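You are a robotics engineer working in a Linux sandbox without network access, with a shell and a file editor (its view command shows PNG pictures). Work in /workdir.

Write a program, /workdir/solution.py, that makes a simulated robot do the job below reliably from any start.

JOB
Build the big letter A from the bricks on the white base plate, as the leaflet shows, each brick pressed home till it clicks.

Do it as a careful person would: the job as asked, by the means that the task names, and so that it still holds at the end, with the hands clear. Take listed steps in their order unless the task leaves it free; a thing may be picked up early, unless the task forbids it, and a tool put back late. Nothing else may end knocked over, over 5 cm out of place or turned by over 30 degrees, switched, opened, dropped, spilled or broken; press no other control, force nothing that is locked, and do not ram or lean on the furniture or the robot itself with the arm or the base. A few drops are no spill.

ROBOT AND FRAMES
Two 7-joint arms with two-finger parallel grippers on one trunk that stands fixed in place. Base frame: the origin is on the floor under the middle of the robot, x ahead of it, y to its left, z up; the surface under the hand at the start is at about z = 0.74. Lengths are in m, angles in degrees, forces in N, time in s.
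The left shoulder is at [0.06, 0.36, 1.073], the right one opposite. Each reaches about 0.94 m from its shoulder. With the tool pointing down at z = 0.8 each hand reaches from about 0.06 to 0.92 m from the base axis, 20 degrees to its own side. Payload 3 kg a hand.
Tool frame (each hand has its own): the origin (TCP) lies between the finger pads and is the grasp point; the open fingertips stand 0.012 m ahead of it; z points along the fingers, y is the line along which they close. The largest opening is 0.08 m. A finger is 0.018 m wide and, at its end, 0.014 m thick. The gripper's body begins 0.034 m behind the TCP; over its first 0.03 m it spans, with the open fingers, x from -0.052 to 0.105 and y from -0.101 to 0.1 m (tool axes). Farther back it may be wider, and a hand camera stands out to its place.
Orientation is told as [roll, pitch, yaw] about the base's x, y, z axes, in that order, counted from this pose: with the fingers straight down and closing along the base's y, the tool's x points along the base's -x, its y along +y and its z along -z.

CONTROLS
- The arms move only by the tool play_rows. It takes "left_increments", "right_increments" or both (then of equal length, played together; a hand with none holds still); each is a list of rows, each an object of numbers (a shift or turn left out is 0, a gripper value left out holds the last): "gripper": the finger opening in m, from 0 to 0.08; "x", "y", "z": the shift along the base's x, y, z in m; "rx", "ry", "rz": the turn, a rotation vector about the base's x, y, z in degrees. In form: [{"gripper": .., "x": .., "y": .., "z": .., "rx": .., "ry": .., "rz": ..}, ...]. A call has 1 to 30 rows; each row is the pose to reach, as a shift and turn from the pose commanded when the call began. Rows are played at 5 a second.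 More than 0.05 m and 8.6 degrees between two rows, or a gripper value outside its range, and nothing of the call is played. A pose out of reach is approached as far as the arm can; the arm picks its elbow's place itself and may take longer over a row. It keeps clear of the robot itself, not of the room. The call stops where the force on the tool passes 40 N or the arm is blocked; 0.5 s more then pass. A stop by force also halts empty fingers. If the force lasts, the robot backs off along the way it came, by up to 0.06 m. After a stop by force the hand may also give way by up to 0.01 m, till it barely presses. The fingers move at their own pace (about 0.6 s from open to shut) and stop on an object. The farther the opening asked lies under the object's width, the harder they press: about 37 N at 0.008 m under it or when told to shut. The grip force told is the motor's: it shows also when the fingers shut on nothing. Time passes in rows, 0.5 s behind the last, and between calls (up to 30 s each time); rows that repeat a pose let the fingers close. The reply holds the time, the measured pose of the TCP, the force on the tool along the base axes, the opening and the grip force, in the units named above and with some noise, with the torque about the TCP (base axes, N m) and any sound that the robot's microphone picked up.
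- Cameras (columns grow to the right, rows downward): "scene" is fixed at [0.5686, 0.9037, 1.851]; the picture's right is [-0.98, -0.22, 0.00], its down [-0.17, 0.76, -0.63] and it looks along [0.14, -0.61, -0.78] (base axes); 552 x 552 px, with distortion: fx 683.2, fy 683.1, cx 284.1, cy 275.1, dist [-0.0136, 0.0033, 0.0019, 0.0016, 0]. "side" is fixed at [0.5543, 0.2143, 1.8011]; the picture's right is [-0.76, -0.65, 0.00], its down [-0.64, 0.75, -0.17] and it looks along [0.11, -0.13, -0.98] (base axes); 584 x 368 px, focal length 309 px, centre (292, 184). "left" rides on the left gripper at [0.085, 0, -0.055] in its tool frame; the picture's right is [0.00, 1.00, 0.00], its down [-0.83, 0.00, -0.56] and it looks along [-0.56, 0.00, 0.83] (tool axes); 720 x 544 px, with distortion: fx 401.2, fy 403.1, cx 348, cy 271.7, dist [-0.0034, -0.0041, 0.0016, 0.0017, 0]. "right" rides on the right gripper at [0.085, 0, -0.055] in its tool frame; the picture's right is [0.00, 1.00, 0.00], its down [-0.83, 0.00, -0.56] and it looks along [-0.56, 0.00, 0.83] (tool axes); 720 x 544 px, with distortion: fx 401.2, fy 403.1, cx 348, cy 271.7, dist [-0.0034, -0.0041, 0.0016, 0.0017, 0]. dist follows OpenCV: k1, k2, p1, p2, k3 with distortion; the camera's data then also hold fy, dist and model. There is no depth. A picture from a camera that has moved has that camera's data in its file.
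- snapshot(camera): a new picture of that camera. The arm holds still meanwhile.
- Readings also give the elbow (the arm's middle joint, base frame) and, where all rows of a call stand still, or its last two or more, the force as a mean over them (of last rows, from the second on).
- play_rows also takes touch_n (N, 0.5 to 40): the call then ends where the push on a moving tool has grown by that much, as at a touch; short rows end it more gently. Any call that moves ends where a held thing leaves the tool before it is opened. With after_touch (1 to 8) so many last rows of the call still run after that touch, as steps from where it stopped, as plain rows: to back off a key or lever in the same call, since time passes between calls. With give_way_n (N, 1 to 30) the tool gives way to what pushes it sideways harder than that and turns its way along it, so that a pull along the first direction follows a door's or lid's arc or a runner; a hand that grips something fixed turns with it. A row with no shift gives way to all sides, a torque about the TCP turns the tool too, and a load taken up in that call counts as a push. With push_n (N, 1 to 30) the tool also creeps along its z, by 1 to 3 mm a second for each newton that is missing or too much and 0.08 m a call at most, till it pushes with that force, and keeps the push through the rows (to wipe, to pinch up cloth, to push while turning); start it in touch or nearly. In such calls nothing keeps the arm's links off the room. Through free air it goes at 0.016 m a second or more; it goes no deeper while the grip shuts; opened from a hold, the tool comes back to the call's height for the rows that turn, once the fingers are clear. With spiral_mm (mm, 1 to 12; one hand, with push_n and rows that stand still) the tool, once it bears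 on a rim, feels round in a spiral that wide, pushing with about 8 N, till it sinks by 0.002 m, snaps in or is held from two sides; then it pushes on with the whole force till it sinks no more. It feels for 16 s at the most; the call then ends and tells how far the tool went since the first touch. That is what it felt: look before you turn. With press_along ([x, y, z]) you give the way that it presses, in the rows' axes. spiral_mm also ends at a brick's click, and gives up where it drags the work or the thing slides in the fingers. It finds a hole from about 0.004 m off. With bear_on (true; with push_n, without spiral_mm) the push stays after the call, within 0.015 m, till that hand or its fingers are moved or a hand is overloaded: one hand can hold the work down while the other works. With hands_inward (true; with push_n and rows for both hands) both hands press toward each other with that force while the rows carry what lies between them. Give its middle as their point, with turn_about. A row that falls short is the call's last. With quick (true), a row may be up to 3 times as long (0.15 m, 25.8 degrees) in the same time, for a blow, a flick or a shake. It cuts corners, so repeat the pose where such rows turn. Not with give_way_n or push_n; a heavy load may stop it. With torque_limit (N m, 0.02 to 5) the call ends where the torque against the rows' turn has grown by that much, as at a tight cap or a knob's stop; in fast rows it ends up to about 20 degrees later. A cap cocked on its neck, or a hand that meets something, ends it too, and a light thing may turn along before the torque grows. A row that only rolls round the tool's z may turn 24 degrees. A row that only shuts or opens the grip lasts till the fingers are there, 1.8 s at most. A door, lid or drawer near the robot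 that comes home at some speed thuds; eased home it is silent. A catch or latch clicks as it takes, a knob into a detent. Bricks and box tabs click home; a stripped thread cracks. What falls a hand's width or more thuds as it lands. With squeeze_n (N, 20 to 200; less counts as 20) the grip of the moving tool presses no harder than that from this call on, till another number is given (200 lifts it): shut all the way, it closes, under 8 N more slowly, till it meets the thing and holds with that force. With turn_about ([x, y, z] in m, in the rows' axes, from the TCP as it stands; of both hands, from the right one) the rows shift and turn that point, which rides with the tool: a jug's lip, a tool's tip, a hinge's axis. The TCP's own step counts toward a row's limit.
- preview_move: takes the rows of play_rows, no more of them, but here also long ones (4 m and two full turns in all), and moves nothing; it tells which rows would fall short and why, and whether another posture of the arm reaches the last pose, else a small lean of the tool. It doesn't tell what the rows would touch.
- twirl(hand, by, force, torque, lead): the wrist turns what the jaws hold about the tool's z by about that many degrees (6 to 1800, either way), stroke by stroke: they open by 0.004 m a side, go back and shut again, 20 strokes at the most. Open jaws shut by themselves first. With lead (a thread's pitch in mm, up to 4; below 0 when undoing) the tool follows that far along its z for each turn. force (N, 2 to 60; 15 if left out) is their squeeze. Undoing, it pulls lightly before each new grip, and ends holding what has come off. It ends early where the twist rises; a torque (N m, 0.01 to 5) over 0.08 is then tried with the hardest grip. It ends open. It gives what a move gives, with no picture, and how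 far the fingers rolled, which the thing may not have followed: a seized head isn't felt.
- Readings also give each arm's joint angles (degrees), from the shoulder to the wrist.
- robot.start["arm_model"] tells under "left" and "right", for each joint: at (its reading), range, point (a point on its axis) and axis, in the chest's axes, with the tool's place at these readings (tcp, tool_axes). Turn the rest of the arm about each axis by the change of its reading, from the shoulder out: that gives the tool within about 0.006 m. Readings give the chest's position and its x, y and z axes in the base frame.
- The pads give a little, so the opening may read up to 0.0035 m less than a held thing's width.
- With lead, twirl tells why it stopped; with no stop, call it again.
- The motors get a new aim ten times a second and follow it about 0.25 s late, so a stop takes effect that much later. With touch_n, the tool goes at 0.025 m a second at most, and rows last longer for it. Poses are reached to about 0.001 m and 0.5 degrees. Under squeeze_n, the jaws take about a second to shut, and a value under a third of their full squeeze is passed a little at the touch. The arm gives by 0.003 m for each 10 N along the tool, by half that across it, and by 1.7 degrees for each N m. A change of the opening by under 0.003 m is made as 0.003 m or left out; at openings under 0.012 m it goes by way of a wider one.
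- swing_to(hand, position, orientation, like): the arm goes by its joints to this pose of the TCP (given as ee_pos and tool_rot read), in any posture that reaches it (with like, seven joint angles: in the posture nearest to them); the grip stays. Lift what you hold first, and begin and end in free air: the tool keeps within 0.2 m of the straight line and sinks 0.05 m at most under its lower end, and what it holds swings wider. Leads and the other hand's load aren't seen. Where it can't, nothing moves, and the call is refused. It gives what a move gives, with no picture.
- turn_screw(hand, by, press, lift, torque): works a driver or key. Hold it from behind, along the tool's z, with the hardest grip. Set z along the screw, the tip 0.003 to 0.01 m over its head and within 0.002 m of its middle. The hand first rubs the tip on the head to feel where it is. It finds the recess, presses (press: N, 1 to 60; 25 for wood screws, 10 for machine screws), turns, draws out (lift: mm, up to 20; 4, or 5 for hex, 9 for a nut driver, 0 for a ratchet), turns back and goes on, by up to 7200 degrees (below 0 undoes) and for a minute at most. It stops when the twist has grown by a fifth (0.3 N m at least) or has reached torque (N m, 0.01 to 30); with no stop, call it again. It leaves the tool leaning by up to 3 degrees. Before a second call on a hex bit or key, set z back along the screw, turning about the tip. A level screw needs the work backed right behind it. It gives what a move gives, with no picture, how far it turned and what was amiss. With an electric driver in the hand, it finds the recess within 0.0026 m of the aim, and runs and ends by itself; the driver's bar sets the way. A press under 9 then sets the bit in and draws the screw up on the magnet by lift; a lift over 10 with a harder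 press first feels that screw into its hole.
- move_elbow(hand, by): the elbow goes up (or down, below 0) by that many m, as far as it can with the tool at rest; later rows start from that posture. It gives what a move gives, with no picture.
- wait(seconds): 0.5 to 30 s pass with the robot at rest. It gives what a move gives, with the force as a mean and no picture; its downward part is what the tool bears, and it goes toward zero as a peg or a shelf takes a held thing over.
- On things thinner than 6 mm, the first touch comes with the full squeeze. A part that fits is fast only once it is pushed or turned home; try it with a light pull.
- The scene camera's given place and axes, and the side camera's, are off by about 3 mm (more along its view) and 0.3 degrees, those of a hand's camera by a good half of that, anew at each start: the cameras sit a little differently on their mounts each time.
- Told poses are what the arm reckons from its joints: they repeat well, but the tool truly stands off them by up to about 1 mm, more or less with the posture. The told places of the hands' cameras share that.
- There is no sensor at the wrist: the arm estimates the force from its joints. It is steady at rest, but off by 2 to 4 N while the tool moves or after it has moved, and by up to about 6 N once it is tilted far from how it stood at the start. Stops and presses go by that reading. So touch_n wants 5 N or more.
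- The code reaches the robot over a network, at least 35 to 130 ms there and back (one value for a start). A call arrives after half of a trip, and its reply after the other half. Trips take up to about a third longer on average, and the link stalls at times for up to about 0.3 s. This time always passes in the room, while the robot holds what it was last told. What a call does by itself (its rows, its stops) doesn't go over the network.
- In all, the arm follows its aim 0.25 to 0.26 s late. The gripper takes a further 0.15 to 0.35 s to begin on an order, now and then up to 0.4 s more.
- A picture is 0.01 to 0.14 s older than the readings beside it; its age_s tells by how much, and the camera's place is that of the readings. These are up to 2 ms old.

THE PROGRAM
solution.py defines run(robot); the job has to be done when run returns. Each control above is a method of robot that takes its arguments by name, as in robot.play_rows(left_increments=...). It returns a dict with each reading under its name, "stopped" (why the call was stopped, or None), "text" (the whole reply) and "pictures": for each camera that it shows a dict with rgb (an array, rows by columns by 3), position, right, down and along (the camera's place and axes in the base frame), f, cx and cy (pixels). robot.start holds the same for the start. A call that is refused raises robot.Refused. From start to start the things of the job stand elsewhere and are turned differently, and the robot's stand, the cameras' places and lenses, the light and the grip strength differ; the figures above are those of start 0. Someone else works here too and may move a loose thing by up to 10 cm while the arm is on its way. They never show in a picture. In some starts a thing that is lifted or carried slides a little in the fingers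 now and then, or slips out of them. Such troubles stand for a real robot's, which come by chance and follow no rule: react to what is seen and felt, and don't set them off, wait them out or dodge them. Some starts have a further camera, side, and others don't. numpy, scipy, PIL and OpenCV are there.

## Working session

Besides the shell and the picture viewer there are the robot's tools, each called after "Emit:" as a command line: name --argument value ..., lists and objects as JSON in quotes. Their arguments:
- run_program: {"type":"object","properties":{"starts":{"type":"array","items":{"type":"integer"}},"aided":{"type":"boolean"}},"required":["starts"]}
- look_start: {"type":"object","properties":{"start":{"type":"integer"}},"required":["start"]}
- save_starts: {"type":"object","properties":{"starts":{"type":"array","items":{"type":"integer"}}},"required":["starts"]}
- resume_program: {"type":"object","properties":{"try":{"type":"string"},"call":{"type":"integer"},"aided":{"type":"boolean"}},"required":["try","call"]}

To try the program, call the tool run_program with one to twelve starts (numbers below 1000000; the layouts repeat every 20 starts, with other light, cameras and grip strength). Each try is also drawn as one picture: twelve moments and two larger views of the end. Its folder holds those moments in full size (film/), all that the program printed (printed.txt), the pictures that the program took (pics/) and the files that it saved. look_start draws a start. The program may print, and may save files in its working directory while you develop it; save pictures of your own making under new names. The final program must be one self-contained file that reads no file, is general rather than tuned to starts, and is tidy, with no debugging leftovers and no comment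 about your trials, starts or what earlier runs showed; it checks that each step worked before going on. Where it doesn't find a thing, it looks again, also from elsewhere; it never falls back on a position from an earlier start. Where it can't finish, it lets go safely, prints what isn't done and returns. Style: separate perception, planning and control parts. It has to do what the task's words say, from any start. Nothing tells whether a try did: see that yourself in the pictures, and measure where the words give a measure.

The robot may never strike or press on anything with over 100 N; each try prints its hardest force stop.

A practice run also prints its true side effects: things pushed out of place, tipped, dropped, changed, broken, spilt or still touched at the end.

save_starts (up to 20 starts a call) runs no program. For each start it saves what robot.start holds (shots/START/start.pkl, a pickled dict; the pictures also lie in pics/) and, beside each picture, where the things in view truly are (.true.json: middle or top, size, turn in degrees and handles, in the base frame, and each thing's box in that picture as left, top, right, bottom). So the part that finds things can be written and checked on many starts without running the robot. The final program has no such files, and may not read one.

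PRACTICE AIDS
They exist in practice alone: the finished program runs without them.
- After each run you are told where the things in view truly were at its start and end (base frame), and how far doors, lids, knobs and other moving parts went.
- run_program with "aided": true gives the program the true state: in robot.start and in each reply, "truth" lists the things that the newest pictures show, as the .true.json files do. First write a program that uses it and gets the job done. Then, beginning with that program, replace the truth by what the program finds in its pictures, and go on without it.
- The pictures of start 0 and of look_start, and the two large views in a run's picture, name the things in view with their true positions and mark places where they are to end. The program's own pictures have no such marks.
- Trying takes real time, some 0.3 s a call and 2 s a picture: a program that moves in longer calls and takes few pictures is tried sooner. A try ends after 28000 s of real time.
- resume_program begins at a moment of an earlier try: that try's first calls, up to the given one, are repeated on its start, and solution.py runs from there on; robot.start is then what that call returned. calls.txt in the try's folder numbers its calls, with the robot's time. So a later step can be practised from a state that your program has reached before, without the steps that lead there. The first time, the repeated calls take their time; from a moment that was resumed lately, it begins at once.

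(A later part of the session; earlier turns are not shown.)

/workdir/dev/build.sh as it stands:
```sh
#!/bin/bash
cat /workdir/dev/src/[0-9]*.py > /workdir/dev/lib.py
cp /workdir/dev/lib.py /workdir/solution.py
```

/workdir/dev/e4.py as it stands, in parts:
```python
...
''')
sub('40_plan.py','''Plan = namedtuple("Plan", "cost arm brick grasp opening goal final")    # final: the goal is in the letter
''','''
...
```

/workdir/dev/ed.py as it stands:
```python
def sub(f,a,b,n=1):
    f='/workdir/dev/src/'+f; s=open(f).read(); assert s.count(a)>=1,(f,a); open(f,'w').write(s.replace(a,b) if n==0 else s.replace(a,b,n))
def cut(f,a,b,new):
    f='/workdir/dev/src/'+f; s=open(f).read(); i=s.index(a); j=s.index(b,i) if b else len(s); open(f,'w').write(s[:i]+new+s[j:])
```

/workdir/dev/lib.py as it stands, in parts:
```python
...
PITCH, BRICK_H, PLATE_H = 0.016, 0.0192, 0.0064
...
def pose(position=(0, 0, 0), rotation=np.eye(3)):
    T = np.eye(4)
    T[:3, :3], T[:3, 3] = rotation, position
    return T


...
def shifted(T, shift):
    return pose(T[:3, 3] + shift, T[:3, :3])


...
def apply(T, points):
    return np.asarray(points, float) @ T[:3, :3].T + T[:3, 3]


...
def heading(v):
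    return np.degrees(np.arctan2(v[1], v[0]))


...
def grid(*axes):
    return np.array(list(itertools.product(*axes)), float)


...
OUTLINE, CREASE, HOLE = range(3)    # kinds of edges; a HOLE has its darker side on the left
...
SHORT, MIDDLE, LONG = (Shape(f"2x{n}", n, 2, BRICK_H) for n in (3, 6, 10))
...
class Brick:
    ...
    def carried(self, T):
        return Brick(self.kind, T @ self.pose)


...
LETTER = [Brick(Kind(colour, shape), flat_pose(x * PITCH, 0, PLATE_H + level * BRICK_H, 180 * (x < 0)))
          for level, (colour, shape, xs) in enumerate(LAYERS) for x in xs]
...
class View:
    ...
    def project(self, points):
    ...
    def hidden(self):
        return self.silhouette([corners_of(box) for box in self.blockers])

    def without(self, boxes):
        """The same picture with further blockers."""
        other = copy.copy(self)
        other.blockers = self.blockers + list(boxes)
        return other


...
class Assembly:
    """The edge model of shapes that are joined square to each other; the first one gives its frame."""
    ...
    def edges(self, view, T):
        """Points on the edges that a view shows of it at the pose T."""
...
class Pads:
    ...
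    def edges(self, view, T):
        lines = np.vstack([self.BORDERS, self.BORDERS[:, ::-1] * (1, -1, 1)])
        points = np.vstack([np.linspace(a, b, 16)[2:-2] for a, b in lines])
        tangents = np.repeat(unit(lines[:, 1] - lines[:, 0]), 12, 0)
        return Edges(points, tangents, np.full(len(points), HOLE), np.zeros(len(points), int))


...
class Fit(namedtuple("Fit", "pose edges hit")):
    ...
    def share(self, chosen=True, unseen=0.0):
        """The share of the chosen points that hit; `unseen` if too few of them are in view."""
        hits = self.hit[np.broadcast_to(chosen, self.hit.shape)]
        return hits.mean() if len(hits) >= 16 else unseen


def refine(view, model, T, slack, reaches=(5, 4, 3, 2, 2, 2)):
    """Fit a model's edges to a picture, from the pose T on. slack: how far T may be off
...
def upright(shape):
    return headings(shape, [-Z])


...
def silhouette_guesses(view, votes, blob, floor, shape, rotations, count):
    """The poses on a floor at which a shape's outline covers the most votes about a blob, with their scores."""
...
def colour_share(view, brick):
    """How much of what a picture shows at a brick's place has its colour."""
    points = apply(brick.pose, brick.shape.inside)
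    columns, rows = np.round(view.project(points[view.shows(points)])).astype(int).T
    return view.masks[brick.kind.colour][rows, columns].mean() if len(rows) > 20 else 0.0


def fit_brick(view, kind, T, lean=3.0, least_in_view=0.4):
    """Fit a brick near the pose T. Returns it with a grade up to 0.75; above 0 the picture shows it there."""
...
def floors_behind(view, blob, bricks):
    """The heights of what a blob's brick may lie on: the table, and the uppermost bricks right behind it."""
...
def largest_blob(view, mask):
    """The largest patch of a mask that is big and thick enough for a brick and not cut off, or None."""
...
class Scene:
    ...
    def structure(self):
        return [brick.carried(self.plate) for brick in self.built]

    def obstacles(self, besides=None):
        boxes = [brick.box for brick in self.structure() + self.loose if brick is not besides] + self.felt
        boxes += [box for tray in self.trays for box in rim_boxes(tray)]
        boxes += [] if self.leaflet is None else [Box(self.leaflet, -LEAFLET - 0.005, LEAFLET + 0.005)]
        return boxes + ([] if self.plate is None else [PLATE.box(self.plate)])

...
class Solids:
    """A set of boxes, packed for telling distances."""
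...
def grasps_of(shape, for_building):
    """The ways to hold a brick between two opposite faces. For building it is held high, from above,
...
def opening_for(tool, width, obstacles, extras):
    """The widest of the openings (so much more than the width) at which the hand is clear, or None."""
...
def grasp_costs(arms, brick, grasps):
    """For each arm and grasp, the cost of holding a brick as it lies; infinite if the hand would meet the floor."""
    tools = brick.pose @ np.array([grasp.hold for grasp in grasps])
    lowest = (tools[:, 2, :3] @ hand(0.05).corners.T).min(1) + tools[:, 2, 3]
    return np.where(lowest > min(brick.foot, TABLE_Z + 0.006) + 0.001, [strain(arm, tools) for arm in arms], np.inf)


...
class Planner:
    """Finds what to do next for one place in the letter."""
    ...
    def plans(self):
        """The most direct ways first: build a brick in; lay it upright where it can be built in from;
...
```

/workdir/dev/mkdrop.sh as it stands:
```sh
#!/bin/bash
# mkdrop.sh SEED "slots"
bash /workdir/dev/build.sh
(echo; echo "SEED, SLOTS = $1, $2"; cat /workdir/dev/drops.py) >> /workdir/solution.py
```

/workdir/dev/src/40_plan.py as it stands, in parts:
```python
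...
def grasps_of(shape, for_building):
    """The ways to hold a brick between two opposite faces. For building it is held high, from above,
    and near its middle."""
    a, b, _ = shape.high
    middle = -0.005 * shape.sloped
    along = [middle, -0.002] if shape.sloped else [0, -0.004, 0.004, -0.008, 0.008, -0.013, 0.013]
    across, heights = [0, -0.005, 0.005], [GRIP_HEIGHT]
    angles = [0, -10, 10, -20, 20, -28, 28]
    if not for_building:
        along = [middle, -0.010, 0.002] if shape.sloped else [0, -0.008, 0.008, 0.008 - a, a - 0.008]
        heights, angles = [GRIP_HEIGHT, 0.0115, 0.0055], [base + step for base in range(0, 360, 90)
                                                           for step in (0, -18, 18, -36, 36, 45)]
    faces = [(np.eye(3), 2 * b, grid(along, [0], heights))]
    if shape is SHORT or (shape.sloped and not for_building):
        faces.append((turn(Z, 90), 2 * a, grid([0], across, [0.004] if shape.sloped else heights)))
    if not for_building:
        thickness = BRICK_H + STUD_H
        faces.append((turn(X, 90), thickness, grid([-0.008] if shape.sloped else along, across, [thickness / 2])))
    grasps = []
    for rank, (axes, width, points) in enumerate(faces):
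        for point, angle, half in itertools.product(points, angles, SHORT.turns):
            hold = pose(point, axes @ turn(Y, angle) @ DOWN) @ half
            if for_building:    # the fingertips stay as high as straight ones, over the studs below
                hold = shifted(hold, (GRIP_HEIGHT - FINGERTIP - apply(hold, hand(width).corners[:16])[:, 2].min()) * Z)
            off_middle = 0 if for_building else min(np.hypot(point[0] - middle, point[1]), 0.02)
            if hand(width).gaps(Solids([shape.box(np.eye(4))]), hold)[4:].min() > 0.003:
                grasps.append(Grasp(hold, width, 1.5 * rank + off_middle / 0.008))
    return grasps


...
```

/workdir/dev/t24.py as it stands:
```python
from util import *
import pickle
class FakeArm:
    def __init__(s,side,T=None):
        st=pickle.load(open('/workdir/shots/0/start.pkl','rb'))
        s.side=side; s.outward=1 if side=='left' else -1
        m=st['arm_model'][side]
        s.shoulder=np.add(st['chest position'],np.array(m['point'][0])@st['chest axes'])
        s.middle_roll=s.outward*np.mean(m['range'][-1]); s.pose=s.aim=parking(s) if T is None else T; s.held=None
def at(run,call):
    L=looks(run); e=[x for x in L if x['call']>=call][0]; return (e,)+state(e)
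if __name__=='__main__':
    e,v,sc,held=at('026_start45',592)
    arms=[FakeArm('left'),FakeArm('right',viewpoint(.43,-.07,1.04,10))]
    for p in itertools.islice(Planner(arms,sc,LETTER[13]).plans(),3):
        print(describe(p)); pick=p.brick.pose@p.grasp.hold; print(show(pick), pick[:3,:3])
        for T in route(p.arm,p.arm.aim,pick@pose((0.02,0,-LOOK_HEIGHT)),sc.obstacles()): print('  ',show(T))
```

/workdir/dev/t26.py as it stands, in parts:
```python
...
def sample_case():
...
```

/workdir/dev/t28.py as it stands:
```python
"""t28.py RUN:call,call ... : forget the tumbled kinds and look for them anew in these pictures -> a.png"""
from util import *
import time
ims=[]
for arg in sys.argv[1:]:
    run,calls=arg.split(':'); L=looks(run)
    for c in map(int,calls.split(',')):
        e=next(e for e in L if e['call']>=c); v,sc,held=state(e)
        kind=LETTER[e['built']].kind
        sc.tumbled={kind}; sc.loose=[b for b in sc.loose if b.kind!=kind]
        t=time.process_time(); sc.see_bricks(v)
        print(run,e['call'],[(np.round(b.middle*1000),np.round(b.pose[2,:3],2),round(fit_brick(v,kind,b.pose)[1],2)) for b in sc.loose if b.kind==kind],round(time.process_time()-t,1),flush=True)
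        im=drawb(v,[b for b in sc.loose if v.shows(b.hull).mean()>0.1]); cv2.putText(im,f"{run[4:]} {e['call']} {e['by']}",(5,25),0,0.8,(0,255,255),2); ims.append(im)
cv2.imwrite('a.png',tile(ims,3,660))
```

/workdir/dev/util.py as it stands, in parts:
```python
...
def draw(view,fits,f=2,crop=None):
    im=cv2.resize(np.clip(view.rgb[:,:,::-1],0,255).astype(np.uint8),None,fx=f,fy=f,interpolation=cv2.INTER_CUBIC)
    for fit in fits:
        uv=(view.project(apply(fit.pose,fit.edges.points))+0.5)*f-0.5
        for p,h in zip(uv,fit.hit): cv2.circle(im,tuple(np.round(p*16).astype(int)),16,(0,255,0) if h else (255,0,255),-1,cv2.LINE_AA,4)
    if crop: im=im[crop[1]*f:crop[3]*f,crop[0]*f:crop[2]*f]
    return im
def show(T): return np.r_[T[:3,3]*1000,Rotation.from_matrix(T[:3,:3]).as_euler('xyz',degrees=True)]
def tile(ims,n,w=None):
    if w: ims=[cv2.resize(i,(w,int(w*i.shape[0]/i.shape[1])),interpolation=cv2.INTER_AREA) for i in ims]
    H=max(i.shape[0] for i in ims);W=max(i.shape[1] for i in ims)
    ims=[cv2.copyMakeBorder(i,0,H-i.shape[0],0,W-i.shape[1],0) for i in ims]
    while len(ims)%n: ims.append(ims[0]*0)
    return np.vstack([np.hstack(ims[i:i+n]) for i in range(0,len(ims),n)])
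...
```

View /workdir/dev/a.png

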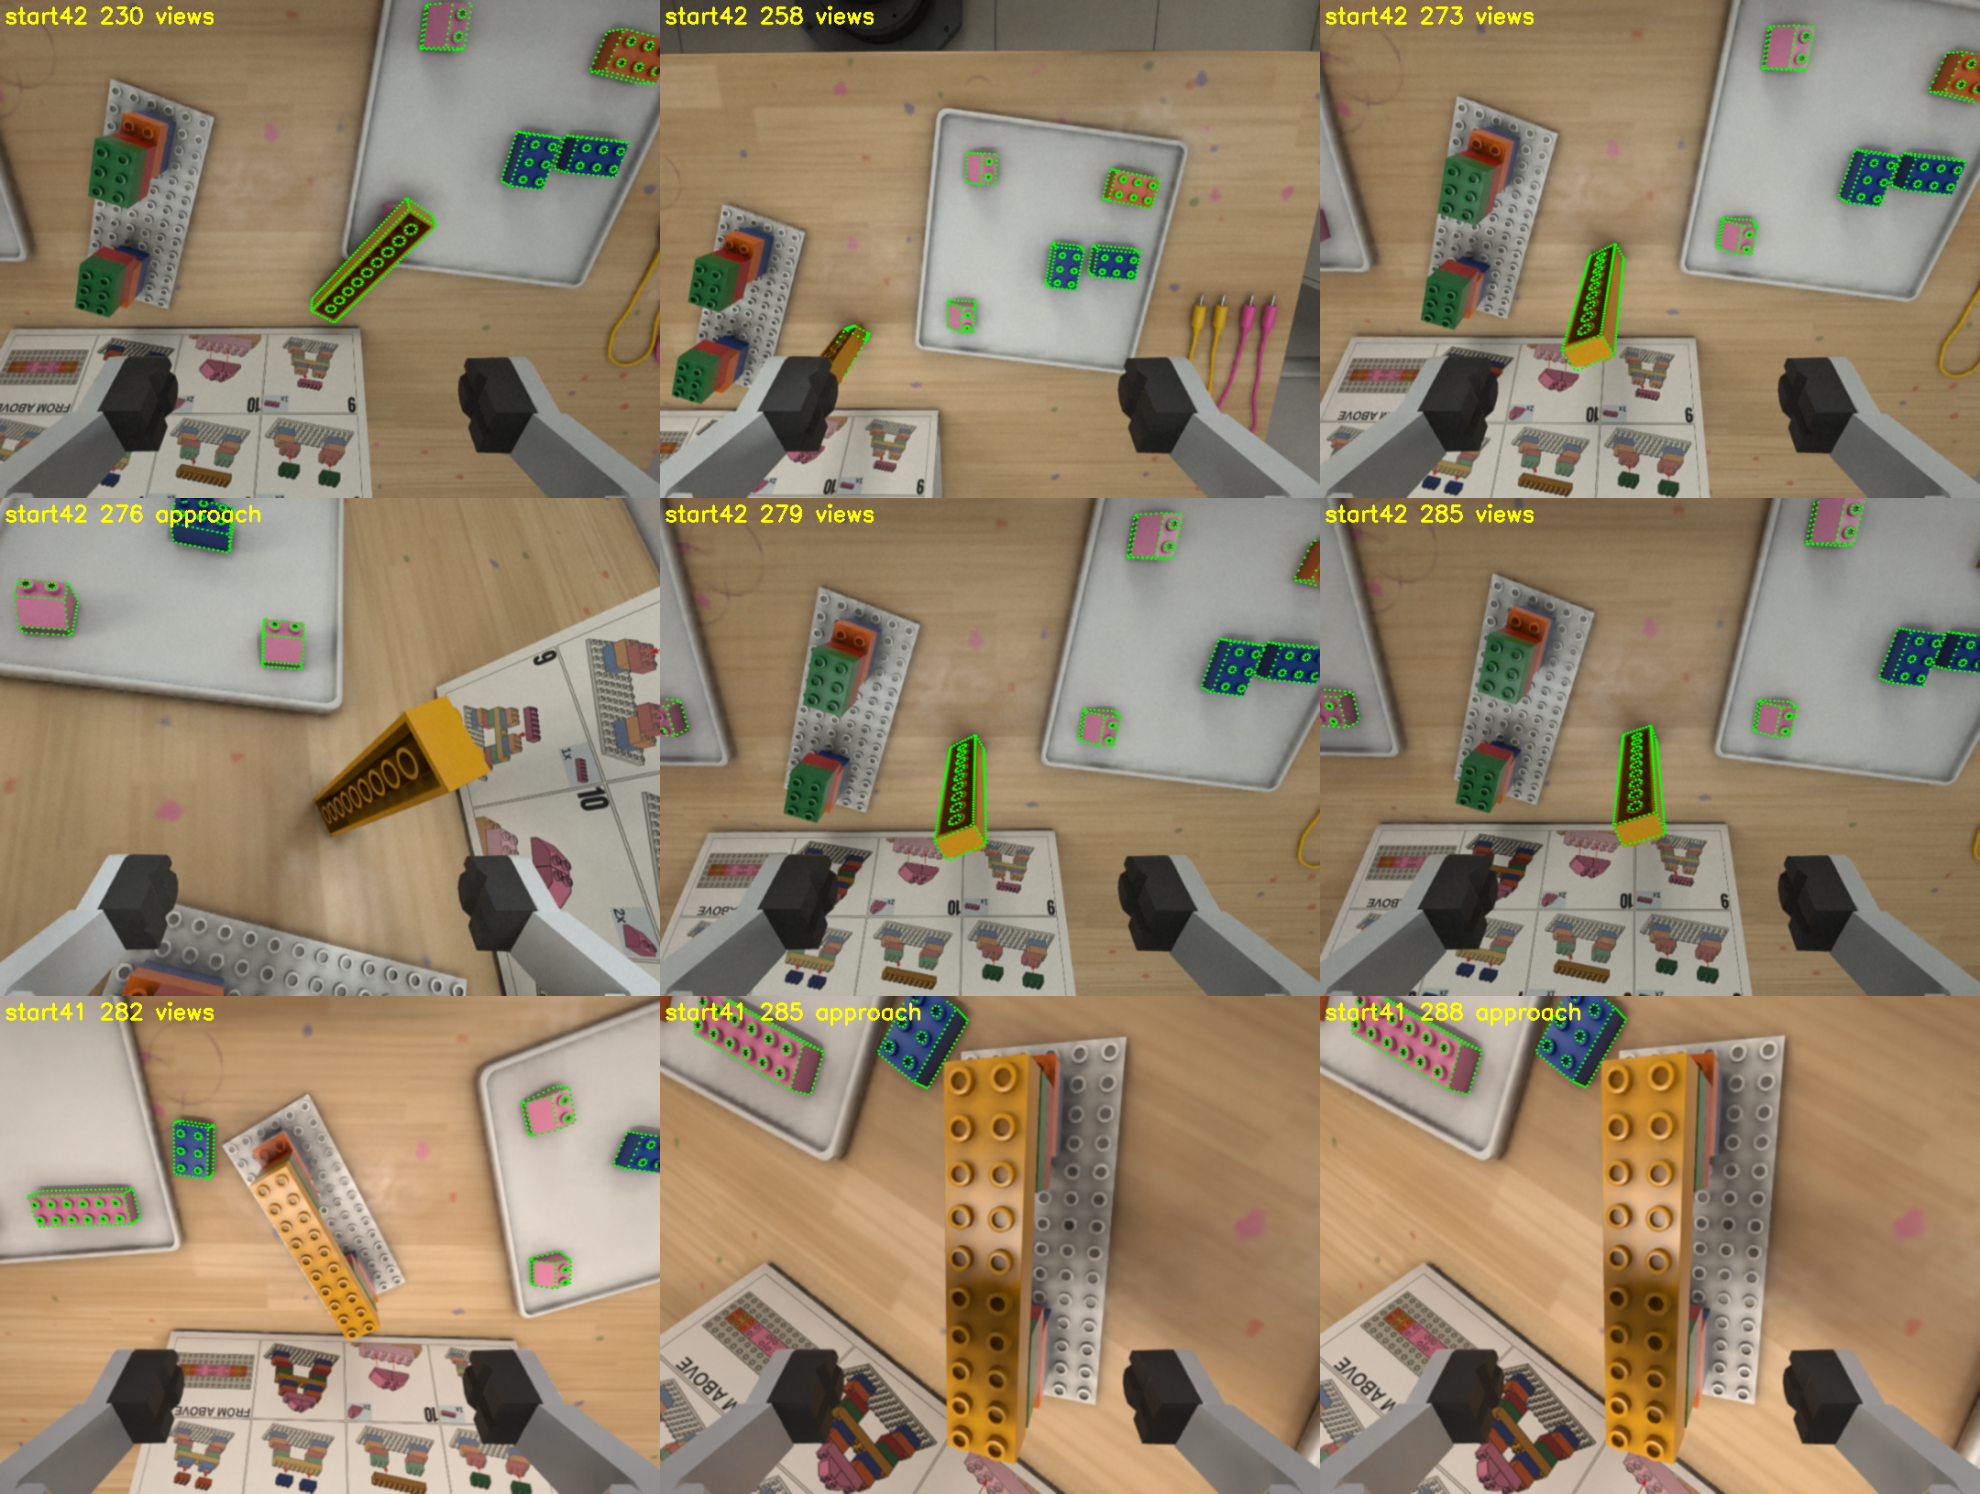

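```bash
cd /workdir/dev; export OMP_NUM_THREADS=1 OPENBLAS_NUM_THREADS=1; cat > t29.py <<'EOF'
from t24 import *
ims=[]
for c in (282,285):
    e,v,sc,h=at('026_start41',c); v=v.without(b.box for b in sc.structure())
    T=shifted(LETTER[8].carried(sc.plate).pose,0.004*Z); b,g=fit_brick(v,LETTER[8].kind,T)
    fit=refine(v,Assembly(LONG),b.pose,[.001]*3+[1]*3,(2,2))
    print(c,round(g,2),fit.share(fit.edges.kinds!=HOLE),fit.share(fit.edges.kinds==HOLE),colour_share(v,b),show(b.pose),show(T))
    blob=largest_blob(v,v.masks['yellow']); print(floors_behind(v,blob,sc.structure()))
    m=np.zeros_like(v.rgb); m[v.masks['yellow']]=(0,255,255); m[v.masks['orange']]=(0,100,255); m[blob]=255; ims+=[draw(v,[fit],1),m.astype(np.uint8)]
    mask=v.masks['yellow']; unclear = v.coloured | v.hidden(); votes = np.where(mask, 1.0, np.where(unclear, -0.2, -1.0)).astype(np.float32)
    for s,T in silhouette_guesses(v,votes,blob,floors_behind(v,blob,sc.structure())[-1],LONG,upright(LONG),4): print(s,show(T),fit_brick(v,LETTER[8].kind,T,3,0.65)[1])
    px=np.round(v.project(apply(b.pose,[(x,0,BRICK_H) for x in np.arange(-.064,.07,.016)]))).astype(int); print(v.hue[px[:,1],px[:,0]],v.saturation[px[:,1],px[:,0]])
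cv2.imwrite('b.png',tile(ims,4,480))
EOF
python t29.py
```

```text
282 0.28 0.9493670886075949 1.0 0.61125 [659.19  73.13 826.22   2.13  -0.07  29.38] [659.08  73.29 826.8   -0.1   -0.09  29.23]
[0.744, np.float64(0.7887624881165759), np.float64(0.8079377158161034), np.float64(0.8271376616092001)]
351.41119384765625 [690.49  90.04 827.14   0.     0.    36.85] -1.0
[33.71 33.49 34.72 36.07 36.91 37.99 39.31 39.28 39.7 ] [0.32 0.36 0.46 0.56 0.64 0.72 0.78 0.8  0.83]
285 0.46 0.967032967032967 0.9863636363636363 0.77625 [659.08  73.46 825.88   1.98  -0.27  29.31] [659.08  73.29 826.8   -0.1   -0.09  29.23]
[0.744, np.float64(0.7887624881165759), np.float64(0.8079377158161034), np.float64(0.8271376616092001)]
580.9608154296875 [687.2   90.31 827.14   0.     0.    34.02] -1.0
[38.53 36.17 31.65 30.93 35.06 37.19 37.08 37.92 40.17] [0.77 0.61 0.35 0.32 0.71 0.84 0.83 0.8  0.85]
```

View /workdir/dev/b.png

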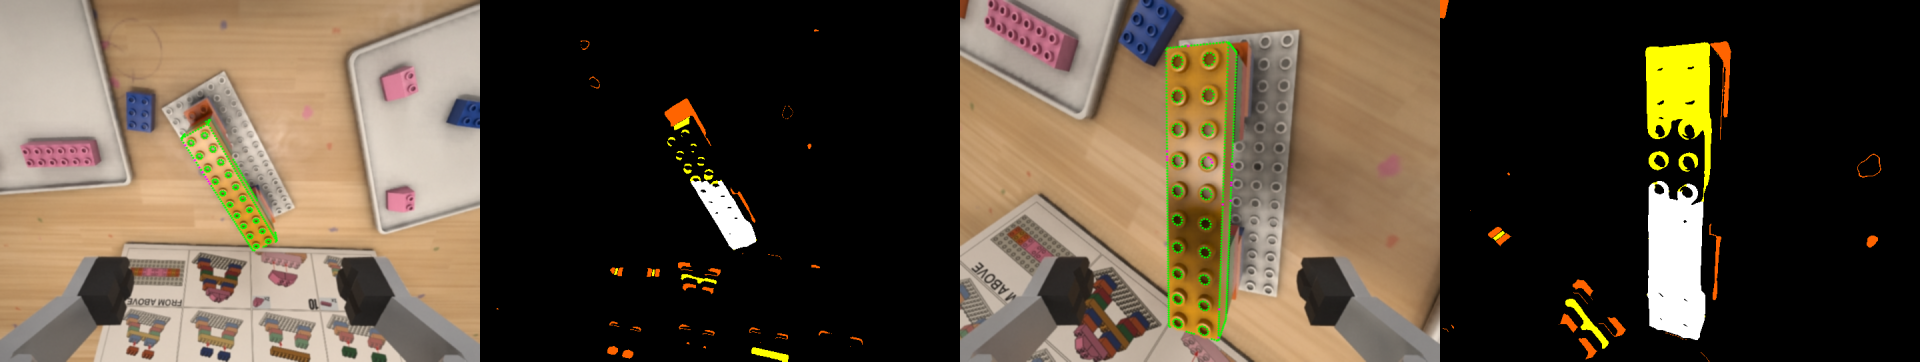

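```bash
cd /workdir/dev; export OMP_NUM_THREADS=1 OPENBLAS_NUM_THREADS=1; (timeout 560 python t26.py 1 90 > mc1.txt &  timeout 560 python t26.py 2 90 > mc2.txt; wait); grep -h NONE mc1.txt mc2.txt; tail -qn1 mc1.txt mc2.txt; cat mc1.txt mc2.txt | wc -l
```

```text
start74 12 orange 2x3 brick plate [0. 0. 1.] [-11.  16.  25.] NONE 2.7
start58 15 pink sloped 2x2 brick table [-0. -0. -1.] [ -45. -123.   10.] NONE 0.6
start52 15 pink sloped 2x2 brick plate [0. 1. 0.] [24.  7. 28.] NONE 1.6
start52 14 pink sloped 2x2 brick plate [-0. -0. -1.] [-18.  -3.  22.] NONE 0.7
start57 14 pink sloped 2x2 brick table [ 0.61 -0.    0.79] [112. 188.  15.] NONE 1.5
start52 13 pink 2x6 brick plate [-0. -0. -1.] [77. 47. 21.] NONE 0.8
start63 15 pink sloped 2x2 brick table [ 0.61 -0.    0.79] [-87.  78.  10.] NONE 1.4
start59 11 orange 2x3 brick plate [0. 0. 1.] [-16. -18.  26.] NONE 2.5
start68 14 pink sloped 2x2 brick plate [-0. -1. -0.] [-74.  42.  28.] NONE 1.6
start53 14 pink sloped 2x2 brick table [-0. -0. -1.] [-34.  83.  10.] NONE 0.7
start60 8 yellow 2x10 brick plate [0. 0. 1.] [ 5. 43. 26.] NONE 1.2
start60 14 pink sloped 2x2 brick table [-0. -0. -1.] [66. 97.  9.] NONE 0.6
start57 14 pink sloped 2x2 brick table [-0. -0. -1.] [ 23. 100.  10.] NONE 0.7
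start53 10 blue 2x3 brick plate [-0. -0. -1.] [ 23. -19.  21.] NONE 1.2
start63 9 blue 2x3 brick plate [-0. -1. -0.] [-4. 20. 27.] NONE 3.0
start57 15 pink sloped 2x2 brick table [-0. -0. -1.] [-71. -80.  10.] NONE 0.7
start42 15 pink sloped 2x2 brick plate [0. 1. 0.] [ -4. -28.  27.] NONE 1.9
start76 13 pink 2x6 brick plate [-0. -0. -1.] [ 8. 44. 21.] NONE 0.9
start63 14 pink sloped 2x2 brick plate [-0. -1. -0.] [-10.   1.  28.] NONE 1.5
start58 14 pink sloped 2x2 brick table [-0. -0. -1.] [  -2. -195.   15.] NONE 0.6
start76 15 pink sloped 2x2 brick plate [-0. -0. -1.] [ 26. -20.  22.] NONE 0.6
start42 7 green 2x3 brick plate [0. 1. 0.] [ 54. -39.  27.] NONE 2.7
start58 9 blue 2x3 brick plate [-0. -0. -1.] [-18.  35.  21.] NONE 1.0
start74 12 orange 2x3 brick plate [0. 0. 1.] [21. -7. 25.] NONE 2.2
{'NON': 10, 'oth': 1, 'lay': 43, 'bui': 36}
{'bui': 42, 'NON': 14, 'lay': 34}
182
```

```bash
cd /workdir/dev; export OMP_NUM_THREADS=1 OPENBLAS_NUM_THREADS=1; cat > t30.py <<'EOF'
import sys
sys.argv=['x',sys.argv[1],'90']
from t26 import *
for i in range(90):
    r,sc,slot,b,on,base=sample_case()
    if not (slot.shape.sloped and not on): continue
    arms=[FakeArm('left'),FakeArm('right')]
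    if next(Planner(arms,sc,slot).plans(),None): continue
    ob=Solids(sc.obstacles(b))
    for final in (True,False):
        G=grasps_of(b.shape,final); c=grasp_costs(arms,b,G); ok=np.isfinite(c).any(0)
        clear=[g for g,o in zip(G,ok) if o and opening_for(b.pose@g.hold,g.width,ob,(0.024,0.016,0.010,0.006))]
        print(r,np.round(b.middle,3),round(heading(b.pose[:,0])),base,'plate',np.round(sc.plate[:2,3],3),round(heading(sc.plate[:,0])),final,len(G),ok.sum(),len(clear))
EOF
python t30.py 1 > mc1.txt & python t30.py 2 > mc2.txt; wait; cat mc1.txt mc2.txt
```

```text
025_start58 [0.69 0.16 0.75] 42 [-0. -0. -1.] plate [0.7  0.03] -158 True 28 28 0
025_start58 [0.69 0.16 0.75] 42 [-0. -0. -1.] plate [0.7  0.03] -158 False 708 41 0
025_start57 [0.63 0.05 0.75] 122 [ 0.61 -0.    0.79] plate [ 0.59 -0.17] 20 True 28 0 0
025_start57 [0.63 0.05 0.75] 122 [ 0.61 -0.    0.79] plate [ 0.59 -0.17] 20 False 708 17 0
025_start63 [0.56 0.1  0.75] 180 [ 0.61 -0.    0.79] plate [ 0.61 -0.01] -26 True 28 0 0
025_start63 [0.56 0.1  0.75] 180 [ 0.61 -0.    0.79] plate [ 0.61 -0.01] -26 False 708 17 0
025_start53 [ 0.49 -0.16  0.75] 129 [-0. -0. -1.] plate [ 0.49 -0.07] 153 True 28 28 0
025_start53 [ 0.49 -0.16  0.75] 129 [-0. -0. -1.] plate [ 0.49 -0.07] 153 False 708 42 0
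025_start60 [0.74 0.2  0.75] -137 [-0. -0. -1.] plate [0.74 0.09] 35 True 28 28 0
025_start60 [0.74 0.2  0.75] -137 [-0. -0. -1.] plate [0.74 0.09] 35 False 708 36 0
025_start57 [ 0.58 -0.07  0.75] 171 [-0. -0. -1.] plate [ 0.59 -0.17] 20 True 28 28 0
025_start57 [ 0.58 -0.07  0.75] 171 [-0. -0. -1.] plate [ 0.59 -0.17] 20 False 708 42 0
025_start57 [ 0.55 -0.27  0.75] 44 [-0. -0. -1.] plate [ 0.59 -0.17] 20 True 28 14 0
025_start57 [ 0.55 -0.27  0.75] 44 [-0. -0. -1.] plate [ 0.59 -0.17] 20 False 708 27 0
025_start58 [0.63 0.21 0.76] -161 [-0. -0. -1.] plate [0.7  0.03] -158 True 28 28 0
025_start58 [0.63 0.21 0.76] -161 [-0. -0. -1.] plate [0.7  0.03] -158 False 708 42 0
```

```bash
cd /workdir/dev; export OMP_NUM_THREADS=1 OPENBLAS_NUM_THREADS=1; python - <<'EOF'
from ed import *
sub('40_plan.py',"grid([0], across, [0.004] if shape.sloped else heights)","grid([0], across, [0.0138, 0.009, 0.004] if shape.sloped else heights)")
EOF
bash build.sh; python t30.py 1 > mc1.txt & python t30.py 2 > mc2.txt; wait; cat mc1.txt mc2.txt; bash mkdrop.sh 5 "{1,4,7,8,11,13,15}"
```

```text
025_start57 [0.63 0.05 0.75] 122 [ 0.61 -0.    0.79] plate [ 0.59 -0.17] 20 True 28 0 0
025_start57 [0.63 0.05 0.75] 122 [ 0.61 -0.    0.79] plate [ 0.59 -0.17] 20 False 996 17 0
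025_start63 [0.56 0.1  0.75] 180 [ 0.61 -0.    0.79] plate [ 0.61 -0.01] -26 True 28 0 0
025_start63 [0.56 0.1  0.75] 180 [ 0.61 -0.    0.79] plate [ 0.61 -0.01] -26 False 996 17 0
025_start57 [ 0.55 -0.27  0.75] 44 [-0. -0. -1.] plate [ 0.59 -0.17] 20 True 28 14 0
025_start57 [ 0.55 -0.27  0.75] 44 [-0. -0. -1.] plate [ 0.59 -0.17] 20 False 996 33 0
```

Emit:
run_program --starts '[61,62,65,67]'

```text
start 61: the program ran to its end; ended at 1309 s after 959 calls; force stops 1, the hardest at 40 N; side effects: none; picture: runs/027_start61/film.png
truly, at the start (base frame, m): white base plate middle [0.658, 0.075, 0.745], turned -151.0 degrees; blue two-by-three brick middle [0.572, -0.203, 0.757], turned -15.0 degrees; blue two-by-three brick middle [0.475, -0.146, 0.757], turned -78.0 degrees; orange two-by-three brick middle [0.573, -0.302, 0.757], turned -83.0 degrees; orange two-by-three brick middle [0.494, 0.432, 0.757], turned -73.0 degrees; red two-by-three brick middle [0.482, -0.227, 0.757], turned -86.0 degrees; red two-by-three brick middle [0.559, -0.139, 0.757], turned -78.0 degrees; green two-by-three brick middle [0.63, 0.308, 0.757], turned -64.0 degrees; green two-by-three brick middle [0.523, 0.355, 0.757], turned -64.0 degrees; yellow two-by-ten brick middle [0.668, 0.444, 0.757], turned -70.0 degrees; blue two-by-three brick middle [0.587, 0.386, 0.757], turned -96.0 degrees; blue two-by-three brick middle [0.572, 0.461, 0.757], turned -67.0 degrees; orange two-by-three brick middle [0.656, -0.295, 0.757], turned -91.0 degrees; orange two-by-three brick middle [0.489, -0.309, 0.757], turned -84.0 degrees; pink two-by-six brick middle [0.645, -0.165, 0.757], turned -88.0 degrees; pink two-by-two sloped brick middle [0.552, 0.278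, 0.757], turned -64.0 degrees
truly, at the end (base frame, m): white base plate middle [0.662, 0.074, 0.745], turned -151.0 degrees; blue two-by-three brick middle [0.627, 0.055, 0.854], turned 29.0 degrees; blue two-by-three brick middle [0.697, 0.093, 0.854], turned -151.0 degrees; orange two-by-three brick middle [0.627, 0.055, 0.873], turned -151.0 degrees; orange two-by-three brick middle [0.599, 0.039, 0.777], turned -151.0 degrees; red two-by-three brick middle [0.711, 0.101, 0.796], turned -151.0 degrees; red two-by-three brick middle [0.613, 0.047, 0.796], turned -151.0 degrees; green two-by-three brick middle [0.711, 0.101, 0.816], turned -151.0 degrees; green two-by-three brick middle [0.613, 0.047, 0.816], turned -151.0 degrees; yellow two-by-ten brick middle [0.662, 0.074, 0.835], turned 29.0 degrees; blue two-by-three brick middle [0.599, 0.039, 0.758], turned -151.0 degrees; blue two-by-three brick middle [0.725, 0.108, 0.758], turned -151.0 degrees; orange two-by-three brick middle [0.697, 0.093, 0.873], turned -151.0 degrees; orange two-by-three brick middle [0.725, 0.108, 0.777], turned -151.0 degrees; pink two-by-six brick middle [0.662, 0.074, 0.893], turned 29.0 degrees; pink two-by-two sloped brick middle [0.648, 0.066, 0.912], turned -151.0 degrees
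Setback: the blue 2x3 brick slipped out of the fingers.
Setback: the green 2x3 brick slipped out of the fingers.
Setback: the yellow 2x10 brick slipped out of the fingers.
Setback: the orange 2x3 brick slipped out of the fingers.
Setback: no way was found to take a pink 2x6 brick.
Setback: the pink 2x6 brick slipped out of the fingers.
Setback: no way was found to take a pink sloped 2x2 brick.
Setback: the pink sloped 2x2 brick slipped out of the fingers.
Giving up: no way was found to go on.
Not built in: pink sloped 2x2 brick.

start 62: the program ran to its end; ended at 918 s after 729 calls; force stops 0; side effects: none; picture: runs/027_start62/film.png
truly, at the start (base frame, m): white base plate middle [0.612, -0.014, 0.745], turned 160.0 degrees; blue two-by-three brick middle [0.514, -0.294, 0.757], turned -11.0 degrees; blue two-by-three brick middle [0.445, -0.192, 0.757], turned -84.0 degrees; orange two-by-three brick middle [0.547, -0.355, 0.757], turned 131.0 degrees; orange two-by-three brick middle [0.475, 0.436, 0.757], turned -101.0 degrees; red two-by-three brick middle [0.443, -0.274, 0.757], turned -92.0 degrees; red two-by-three brick middle [0.529, -0.194, 0.757], turned -85.0 degrees; green two-by-three brick middle [0.537, 0.262, 0.757], turned -92.0 degrees; green two-by-three brick middle [0.465, 0.355, 0.757], turned -93.0 degrees; yellow two-by-ten brick middle [0.635, 0.364, 0.757], turned -98.0 degrees; blue two-by-three brick middle [0.563, 0.369, 0.757], turned 173.0 degrees; blue two-by-three brick middle [0.559, 0.425, 0.757], turned -95.0 degrees; orange two-by-three brick middle [0.609, -0.36, 0.757], turned -97.0 degrees; orange two-by-three brick middle [0.441, -0.356, 0.757], turned -90.0 degrees; pink two-by-six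 brick middle [0.612, -0.23, 0.757], turned -94.0 degrees; pink two-by-two sloped brick middle [0.454, 0.273, 0.757], turned -92.0 degrees
truly, at the end (base frame, m): white base plate middle [0.612, -0.014, 0.745], turned 160.0 degrees; blue two-by-three brick middle [0.68, -0.039, 0.758], turned -20.0 degrees; blue two-by-three brick middle [0.545, 0.011, 0.758], turned -20.0 degrees; orange two-by-three brick middle [0.68, -0.039, 0.777], turned 160.0 degrees; orange two-by-three brick middle [0.65, -0.028, 0.873], turned -20.0 degrees; red two-by-three brick middle [0.56, 0.005, 0.796], turned 159.0 degrees; red two-by-three brick middle [0.665, -0.034, 0.796], turned -20.0 degrees; green two-by-three brick middle [0.665, -0.034, 0.816], turned -21.0 degrees; green two-by-three brick middle [0.56, 0.005, 0.816], turned -21.0 degrees; yellow two-by-ten brick middle [0.612, -0.014, 0.835], turned -20.0 degrees; blue two-by-three brick middle [0.65, -0.028, 0.854], turned 160.0 degrees; blue two-by-three brick middle [0.575, 0.0, 0.854], turned -20.0 degrees; orange two-by-three brick middle [0.545, 0.011, 0.777], turned -20.0 degrees; orange two-by-three brick middle [0.575, 0.0, 0.873], turned -20.0 degrees; pink two-by-six brick middle [0.612, -0.014, 0.893], turned -20.0 degrees; pink two-by-two sloped brick middle [0.597, -0.009, 0.912], turned 160.0 degrees
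Setback: the blue 2x3 brick slipped out of the fingers.
Setback: the red 2x3 brick slipped out of the fingers.
Setback: the green 2x3 brick slipped out of the fingers.
Setback: the yellow 2x10 brick slipped out of the fingers.
Setback: the orange 2x3 brick slipped out of the fingers.
Setback: the pink 2x6 brick slipped out of the fingers.
Setback: the pink sloped 2x2 brick slipped out of the fingers.
Setback: the pink sloped 2x2 brick slipped out of the fingers.
The letter A is built.

start 65: the program ran to its end; ended at 673 s after 573 calls; force stops 2, the hardest at 40 N; side effects: none; picture: runs/027_start65/film.png
truly, at the start (base frame, m): white base plate middle [0.489, -0.069, 0.745], turned -149.0 degrees; blue two-by-three brick middle [0.435, -0.339, 0.757], turned 170.0 degrees; blue two-by-three brick middle [0.383, -0.244, 0.757], turned -84.0 degrees; orange two-by-three brick middle [0.463, -0.41, 0.757], turned -89.0 degrees; orange two-by-three brick middle [0.398, 0.317, 0.757], turned -78.0 degrees; red two-by-three brick middle [0.381, -0.326, 0.757], turned -92.0 degrees; red two-by-three brick middle [0.467, -0.246, 0.757], turned -85.0 degrees; green two-by-three brick middle [0.524, 0.183, 0.757], turned -68.0 degrees; green two-by-three brick middle [0.42, 0.238, 0.757], turned -69.0 degrees; yellow two-by-ten brick middle [0.573, 0.315, 0.757], turned -74.0 degrees; blue two-by-three brick middle [0.501, 0.261, 0.757], turned -74.0 degrees; blue two-by-three brick middle [0.478, 0.34, 0.757], turned -71.0 degrees; orange two-by-three brick middle [0.547, -0.412, 0.757], turned -97.0 degrees; orange two-by-three brick middle [0.379, -0.408, 0.757], turned -91.0 degrees; pink two-by-six brick middle [0.55, -0.282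, 0.757], turned -94.0 degrees; pink two-by-two sloped brick middle [0.443, 0.159, 0.757], turned -69.0 degrees
truly, at the end (base frame, m): white base plate middle [0.489, -0.071, 0.745], turned -150.0 degrees; blue two-by-three brick middle [0.552, -0.036, 0.758], turned -150.0 degrees; blue two-by-three brick middle [0.427, -0.107, 0.758], turned -150.0 degrees; orange two-by-three brick middle [0.552, -0.036, 0.777], turned -151.0 degrees; orange two-by-three brick middle [0.524, -0.051, 0.873], turned -150.0 degrees; red two-by-three brick middle [0.538, -0.044, 0.796], turned -151.0 degrees; red two-by-three brick middle [0.441, -0.099, 0.796], turned -150.0 degrees; green two-by-three brick middle [0.538, -0.044, 0.816], turned -150.0 degrees; green two-by-three brick middle [0.441, -0.099, 0.816], turned -151.0 degrees; yellow two-by-ten brick middle [0.49, -0.071, 0.835], turned -150.0 degrees; blue two-by-three brick middle [0.524, -0.051, 0.854], turned -150.0 degrees; blue two-by-three brick middle [0.455, -0.091, 0.854], turned -151.0 degrees; orange two-by-three brick middle [0.427, -0.107, 0.777], turned -150.0 degrees; orange two-by-three brick middle [0.455, -0.091, 0.873], turned -151.0 degrees; pink two-by-six brick middle [0.49, -0.071, 0.893], turned -150.0 degrees; pink two-by-two sloped brick middle [0.503, -0.063, 0.912], turned 30.0 degrees
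Setback: the red 2x3 brick slipped out of the fingers.
Setback: the yellow 2x10 brick slipped out of the fingers.
Setback: the orange 2x3 brick slipped out of the fingers.
Setback: the pink 2x6 brick slipped out of the fingers.
The letter A is built.

start 67: the program ran to its end; ended at 376 s after 567 calls; force stops 0; side effects: none; picture: runs/027_start67/film.png
truly, at the start (base frame, m): white base plate middle [0.576, -0.041, 0.745], turned -14.0 degrees; blue two-by-three brick middle [0.581, -0.36, 0.757], turned -106.0 degrees; blue two-by-three brick middle [0.513, -0.265, 0.757], turned -93.0 degrees; orange two-by-three brick middle [0.567, -0.441, 0.757], turned -98.0 degrees; orange two-by-three brick middle [0.499, 0.296, 0.757], turned -82.0 degrees; red two-by-three brick middle [0.499, -0.345, 0.757], turned -101.0 degrees; red two-by-three brick middle [0.596, -0.279, 0.757], turned -93.0 degrees; green two-by-three brick middle [0.614, 0.153, 0.757], turned -73.0 degrees; green two-by-three brick middle [0.515, 0.216, 0.757], turned -74.0 degrees; yellow two-by-ten brick middle [0.673, 0.281, 0.757], turned -79.0 degrees; blue two-by-three brick middle [0.587, 0.228, 0.757], turned 40.0 degrees; blue two-by-three brick middle [0.581, 0.313, 0.757], turned -76.0 degrees; orange two-by-three brick middle [0.65, -0.455, 0.757], turned -106.0 degrees; orange two-by-three brick middle [0.484, -0.426, 0.757], turned -99.0 degrees; pink two-by-six brick middle [0.672, -0.327, 0.757], turned -103.0 degrees; pink two-by-two sloped brick middle [0.532, 0.136, 0.757], turned -73.0 degrees
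truly, at the end (base frame, m): white base plate middle [0.574, -0.037, 0.745], turned -14.0 degrees; blue two-by-three brick middle [0.644, -0.055, 0.758], turned -14.0 degrees; blue two-by-three brick middle [0.505, -0.019, 0.758], turned -14.0 degrees; orange two-by-three brick middle [0.505, -0.019, 0.777], turned -14.0 degrees; orange two-by-three brick middle [0.499, 0.296, 0.757], turned -82.0 degrees; red two-by-three brick middle [0.629, -0.051, 0.796], turned -14.0 degrees; red two-by-three brick middle [0.601, -0.239, 0.765], turned -113.0 degrees; green two-by-three brick middle [0.614, 0.153, 0.757], turned -73.0 degrees; green two-by-three brick middle [0.515, 0.216, 0.757], turned -74.0 degrees; yellow two-by-ten brick middle [0.673, 0.281, 0.757], turned -79.0 degrees; blue two-by-three brick middle [0.587, 0.228, 0.757], turned 40.0 degrees; blue two-by-three brick middle [0.581, 0.313, 0.757], turned -76.0 degrees; orange two-by-three brick middle [0.65, -0.455, 0.757], turned -106.0 degrees; orange two-by-three brick middle [0.644, -0.055, 0.777], turned -14.0 degrees; pink two-by-six brick middle [0.672, -0.327, 0.757], turned -103.0 degrees; pink two-by-two sloped brick middle [0.532, 0.136, 0.757], turned -73.0 degrees
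Setback: the blue 2x3 brick slipped out of the fingers.
Setback: the red 2x3 brick slipped out of the fingers.
Setback: no red 2x3 brick could be seen well enough.
Setback: no red 2x3 brick could be seen well enough.
Setback: no red 2x3 brick could be seen well enough.
Setback: no red 2x3 brick could be seen well enough.
Setback: no red 2x3 brick could be seen well enough.
Setback: no red 2x3 brick could be seen well enough.
Setback: no red 2x3 brick could be seen well enough.
Setback: no red 2x3 brick could be seen well enough.
Setback: no red 2x3 brick could be seen well enough.
Setback: no red 2x3 brick could be seen well enough.
Setback: no red 2x3 brick could be seen well enough.
Setback: no red 2x3 brick could be seen well enough.
Setback: no red 2x3 brick could be seen well enough.
Setback: no red 2x3 brick could be seen well enough.
Giving up: no red 2x3 brick could be seen well enough.
Not built in: red 2x3 brick, green 2x3 brick, green 2x3 brick, yellow 2x10 brick, blue 2x3 brick, blue 2x3 brick, orange 2x3 brick, orange 2x3 brick, pink 2x6 brick, pink sloped 2x2 brick, pink sloped 2x2 brick.
```

```bash
cd /workdir; bash dev/build.sh; grep -v "^    \(ready\|above\|pressed\|eased\|after\|touch\)" runs/027_start67/notes.txt | awk '/DROPPED red/{f=1} f' | cut -c1-230 | head -50; grep -h "leaflet" runs/027_*/notes.txt
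```

```text
[141] DROPPED red 2x3 brick in ['hover', 'travel', 'move'] row 7/19 at [0.6012, -0.2281, 0.825]
[144]     STOP the held thing left the tool
[144] SETBACK the red 2x3 brick slipped out of the fingers
[144]     lost at [ 0.601 -0.228  0.86 ]
[146]     view right [ 0.54 -0.23  1.04] missing ['red2x3']
[147]     find_build 0.92 [ 0.8 -0.8  0.2]
[147]     found [(array([ 0.5  , -0.346,  0.754]), array([ 0.  , -0.01,  1.  ])), (array([ 0.603, -0.239,  0.762]), array([-0.33, -0.07,  0.94]))]
[155] red 2x3 brick: right BUILD cost 0.2 open 0.056 hold [-8.  0. 18.] from [ 0.497 -0.353  0.763] tilt 0 to [ 0.637 -0.055  0.803] tilt 0
[161]     follow 0.91 666 [-0.9  0.1 -0.5] 0.2
[166]     heard click in play_rows
[171]     follow 0.93 1150 [0.1 1.6 0.1] 0.4
[171]     newest: 0.93 0.89 1.00
[179]     not as aimed after 2: 0.016 0
[186]     not as aimed after 2: 0.016 0
[193]     not as aimed after 2: 0.016 0
[199] SETBACK no red 2x3 brick could be seen well enough
[207]     not as aimed after 2: 0.016 0
[214]     not as aimed after 2: 0.016 0
[221]     not as aimed after 2: 0.016 0
[227] SETBACK no red 2x3 brick could be seen well enough
[235]     not as aimed after 2: 0.016 0
[242]     not as aimed after 2: 0.016 0
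[249]     not as aimed after 2: 0.016 0
[255] SETBACK no red 2x3 brick could be seen well enough
[263]     not as aimed after 2: 0.016 0
[270]     not as aimed after 2: 0.016 0
[277]     not as aimed after 2: 0.016 0
[283] SETBACK no red 2x3 brick could be seen well enough
[291]     not as aimed after 2: 0.016 0
[298]     not as aimed after 2: 0.016 0
[305]     not as aimed after 2: 0.016 0
[311] SETBACK no red 2x3 brick could be seen well enough
[319]     not as aimed after 2: 0.016 0
[326]     not as aimed after 2: 0.016 0
[333]     not as aimed after 2: 0.016 0
[339] SETBACK no red 2x3 brick could be seen well enough
[347]     not as aimed after 2: 0.016 0
[354]     not as aimed after 2: 0.016 0
[361]     not as aimed after 2: 0.016 0
[367] SETBACK no red 2x3 brick could be seen well enough
[375]     not as aimed after 2: 0.016 0
[382]     not as aimed after 2: 0.016 0
[389]     not as aimed after 2: 0.016 0
[395] SETBACK no red 2x3 brick could be seen well enough
[403]     not as aimed after 2: 0.016 0
[410]     not as aimed after 2: 0.016 0
[417]     not as aimed after 2: 0.017 0
[423] SETBACK no red 2x3 brick could be seen well enough
[431]     not as aimed after 2: 0.016 0
[438]     not as aimed after 2: 0.016 0
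[3]     leaflet 20 20/20 5/5 [0.812 0.102] -1
[6]     leaflet 9 0/1 0/10 [0.907 0.058] -36
[10]     leaflet 25 27/27 4/26 [0.81  0.014] -2
[13]     leaflet 44 34/34 17/22 [0.811 0.1  ] -1
[3]     leaflet 19 11/11 4/10 [0.767 0.014] -0
[6]     leaflet 18 18/18 10/10 [0.768 0.008] -0
[3]     leaflet 18 13/13 8/8 [ 0.741 -0.04 ] -13
[6]     leaflet 23 9/13 4/19 [ 0.758 -0.056] -22
[10]     leaflet 27 33/33 4/5 [ 0.742 -0.038] -13
[13]     leaflet 41 29/29 24/24 [ 0.739 -0.04 ] -14
[3]     leaflet 9 0/4 0/7 [ 0.928 -0.049] 36
[6]     leaflet 23 19/19 8/8 [ 0.814 -0.09 ] -6
[9]     leaflet 26 17/17 15/15 [ 0.811 -0.09 ] -6
```

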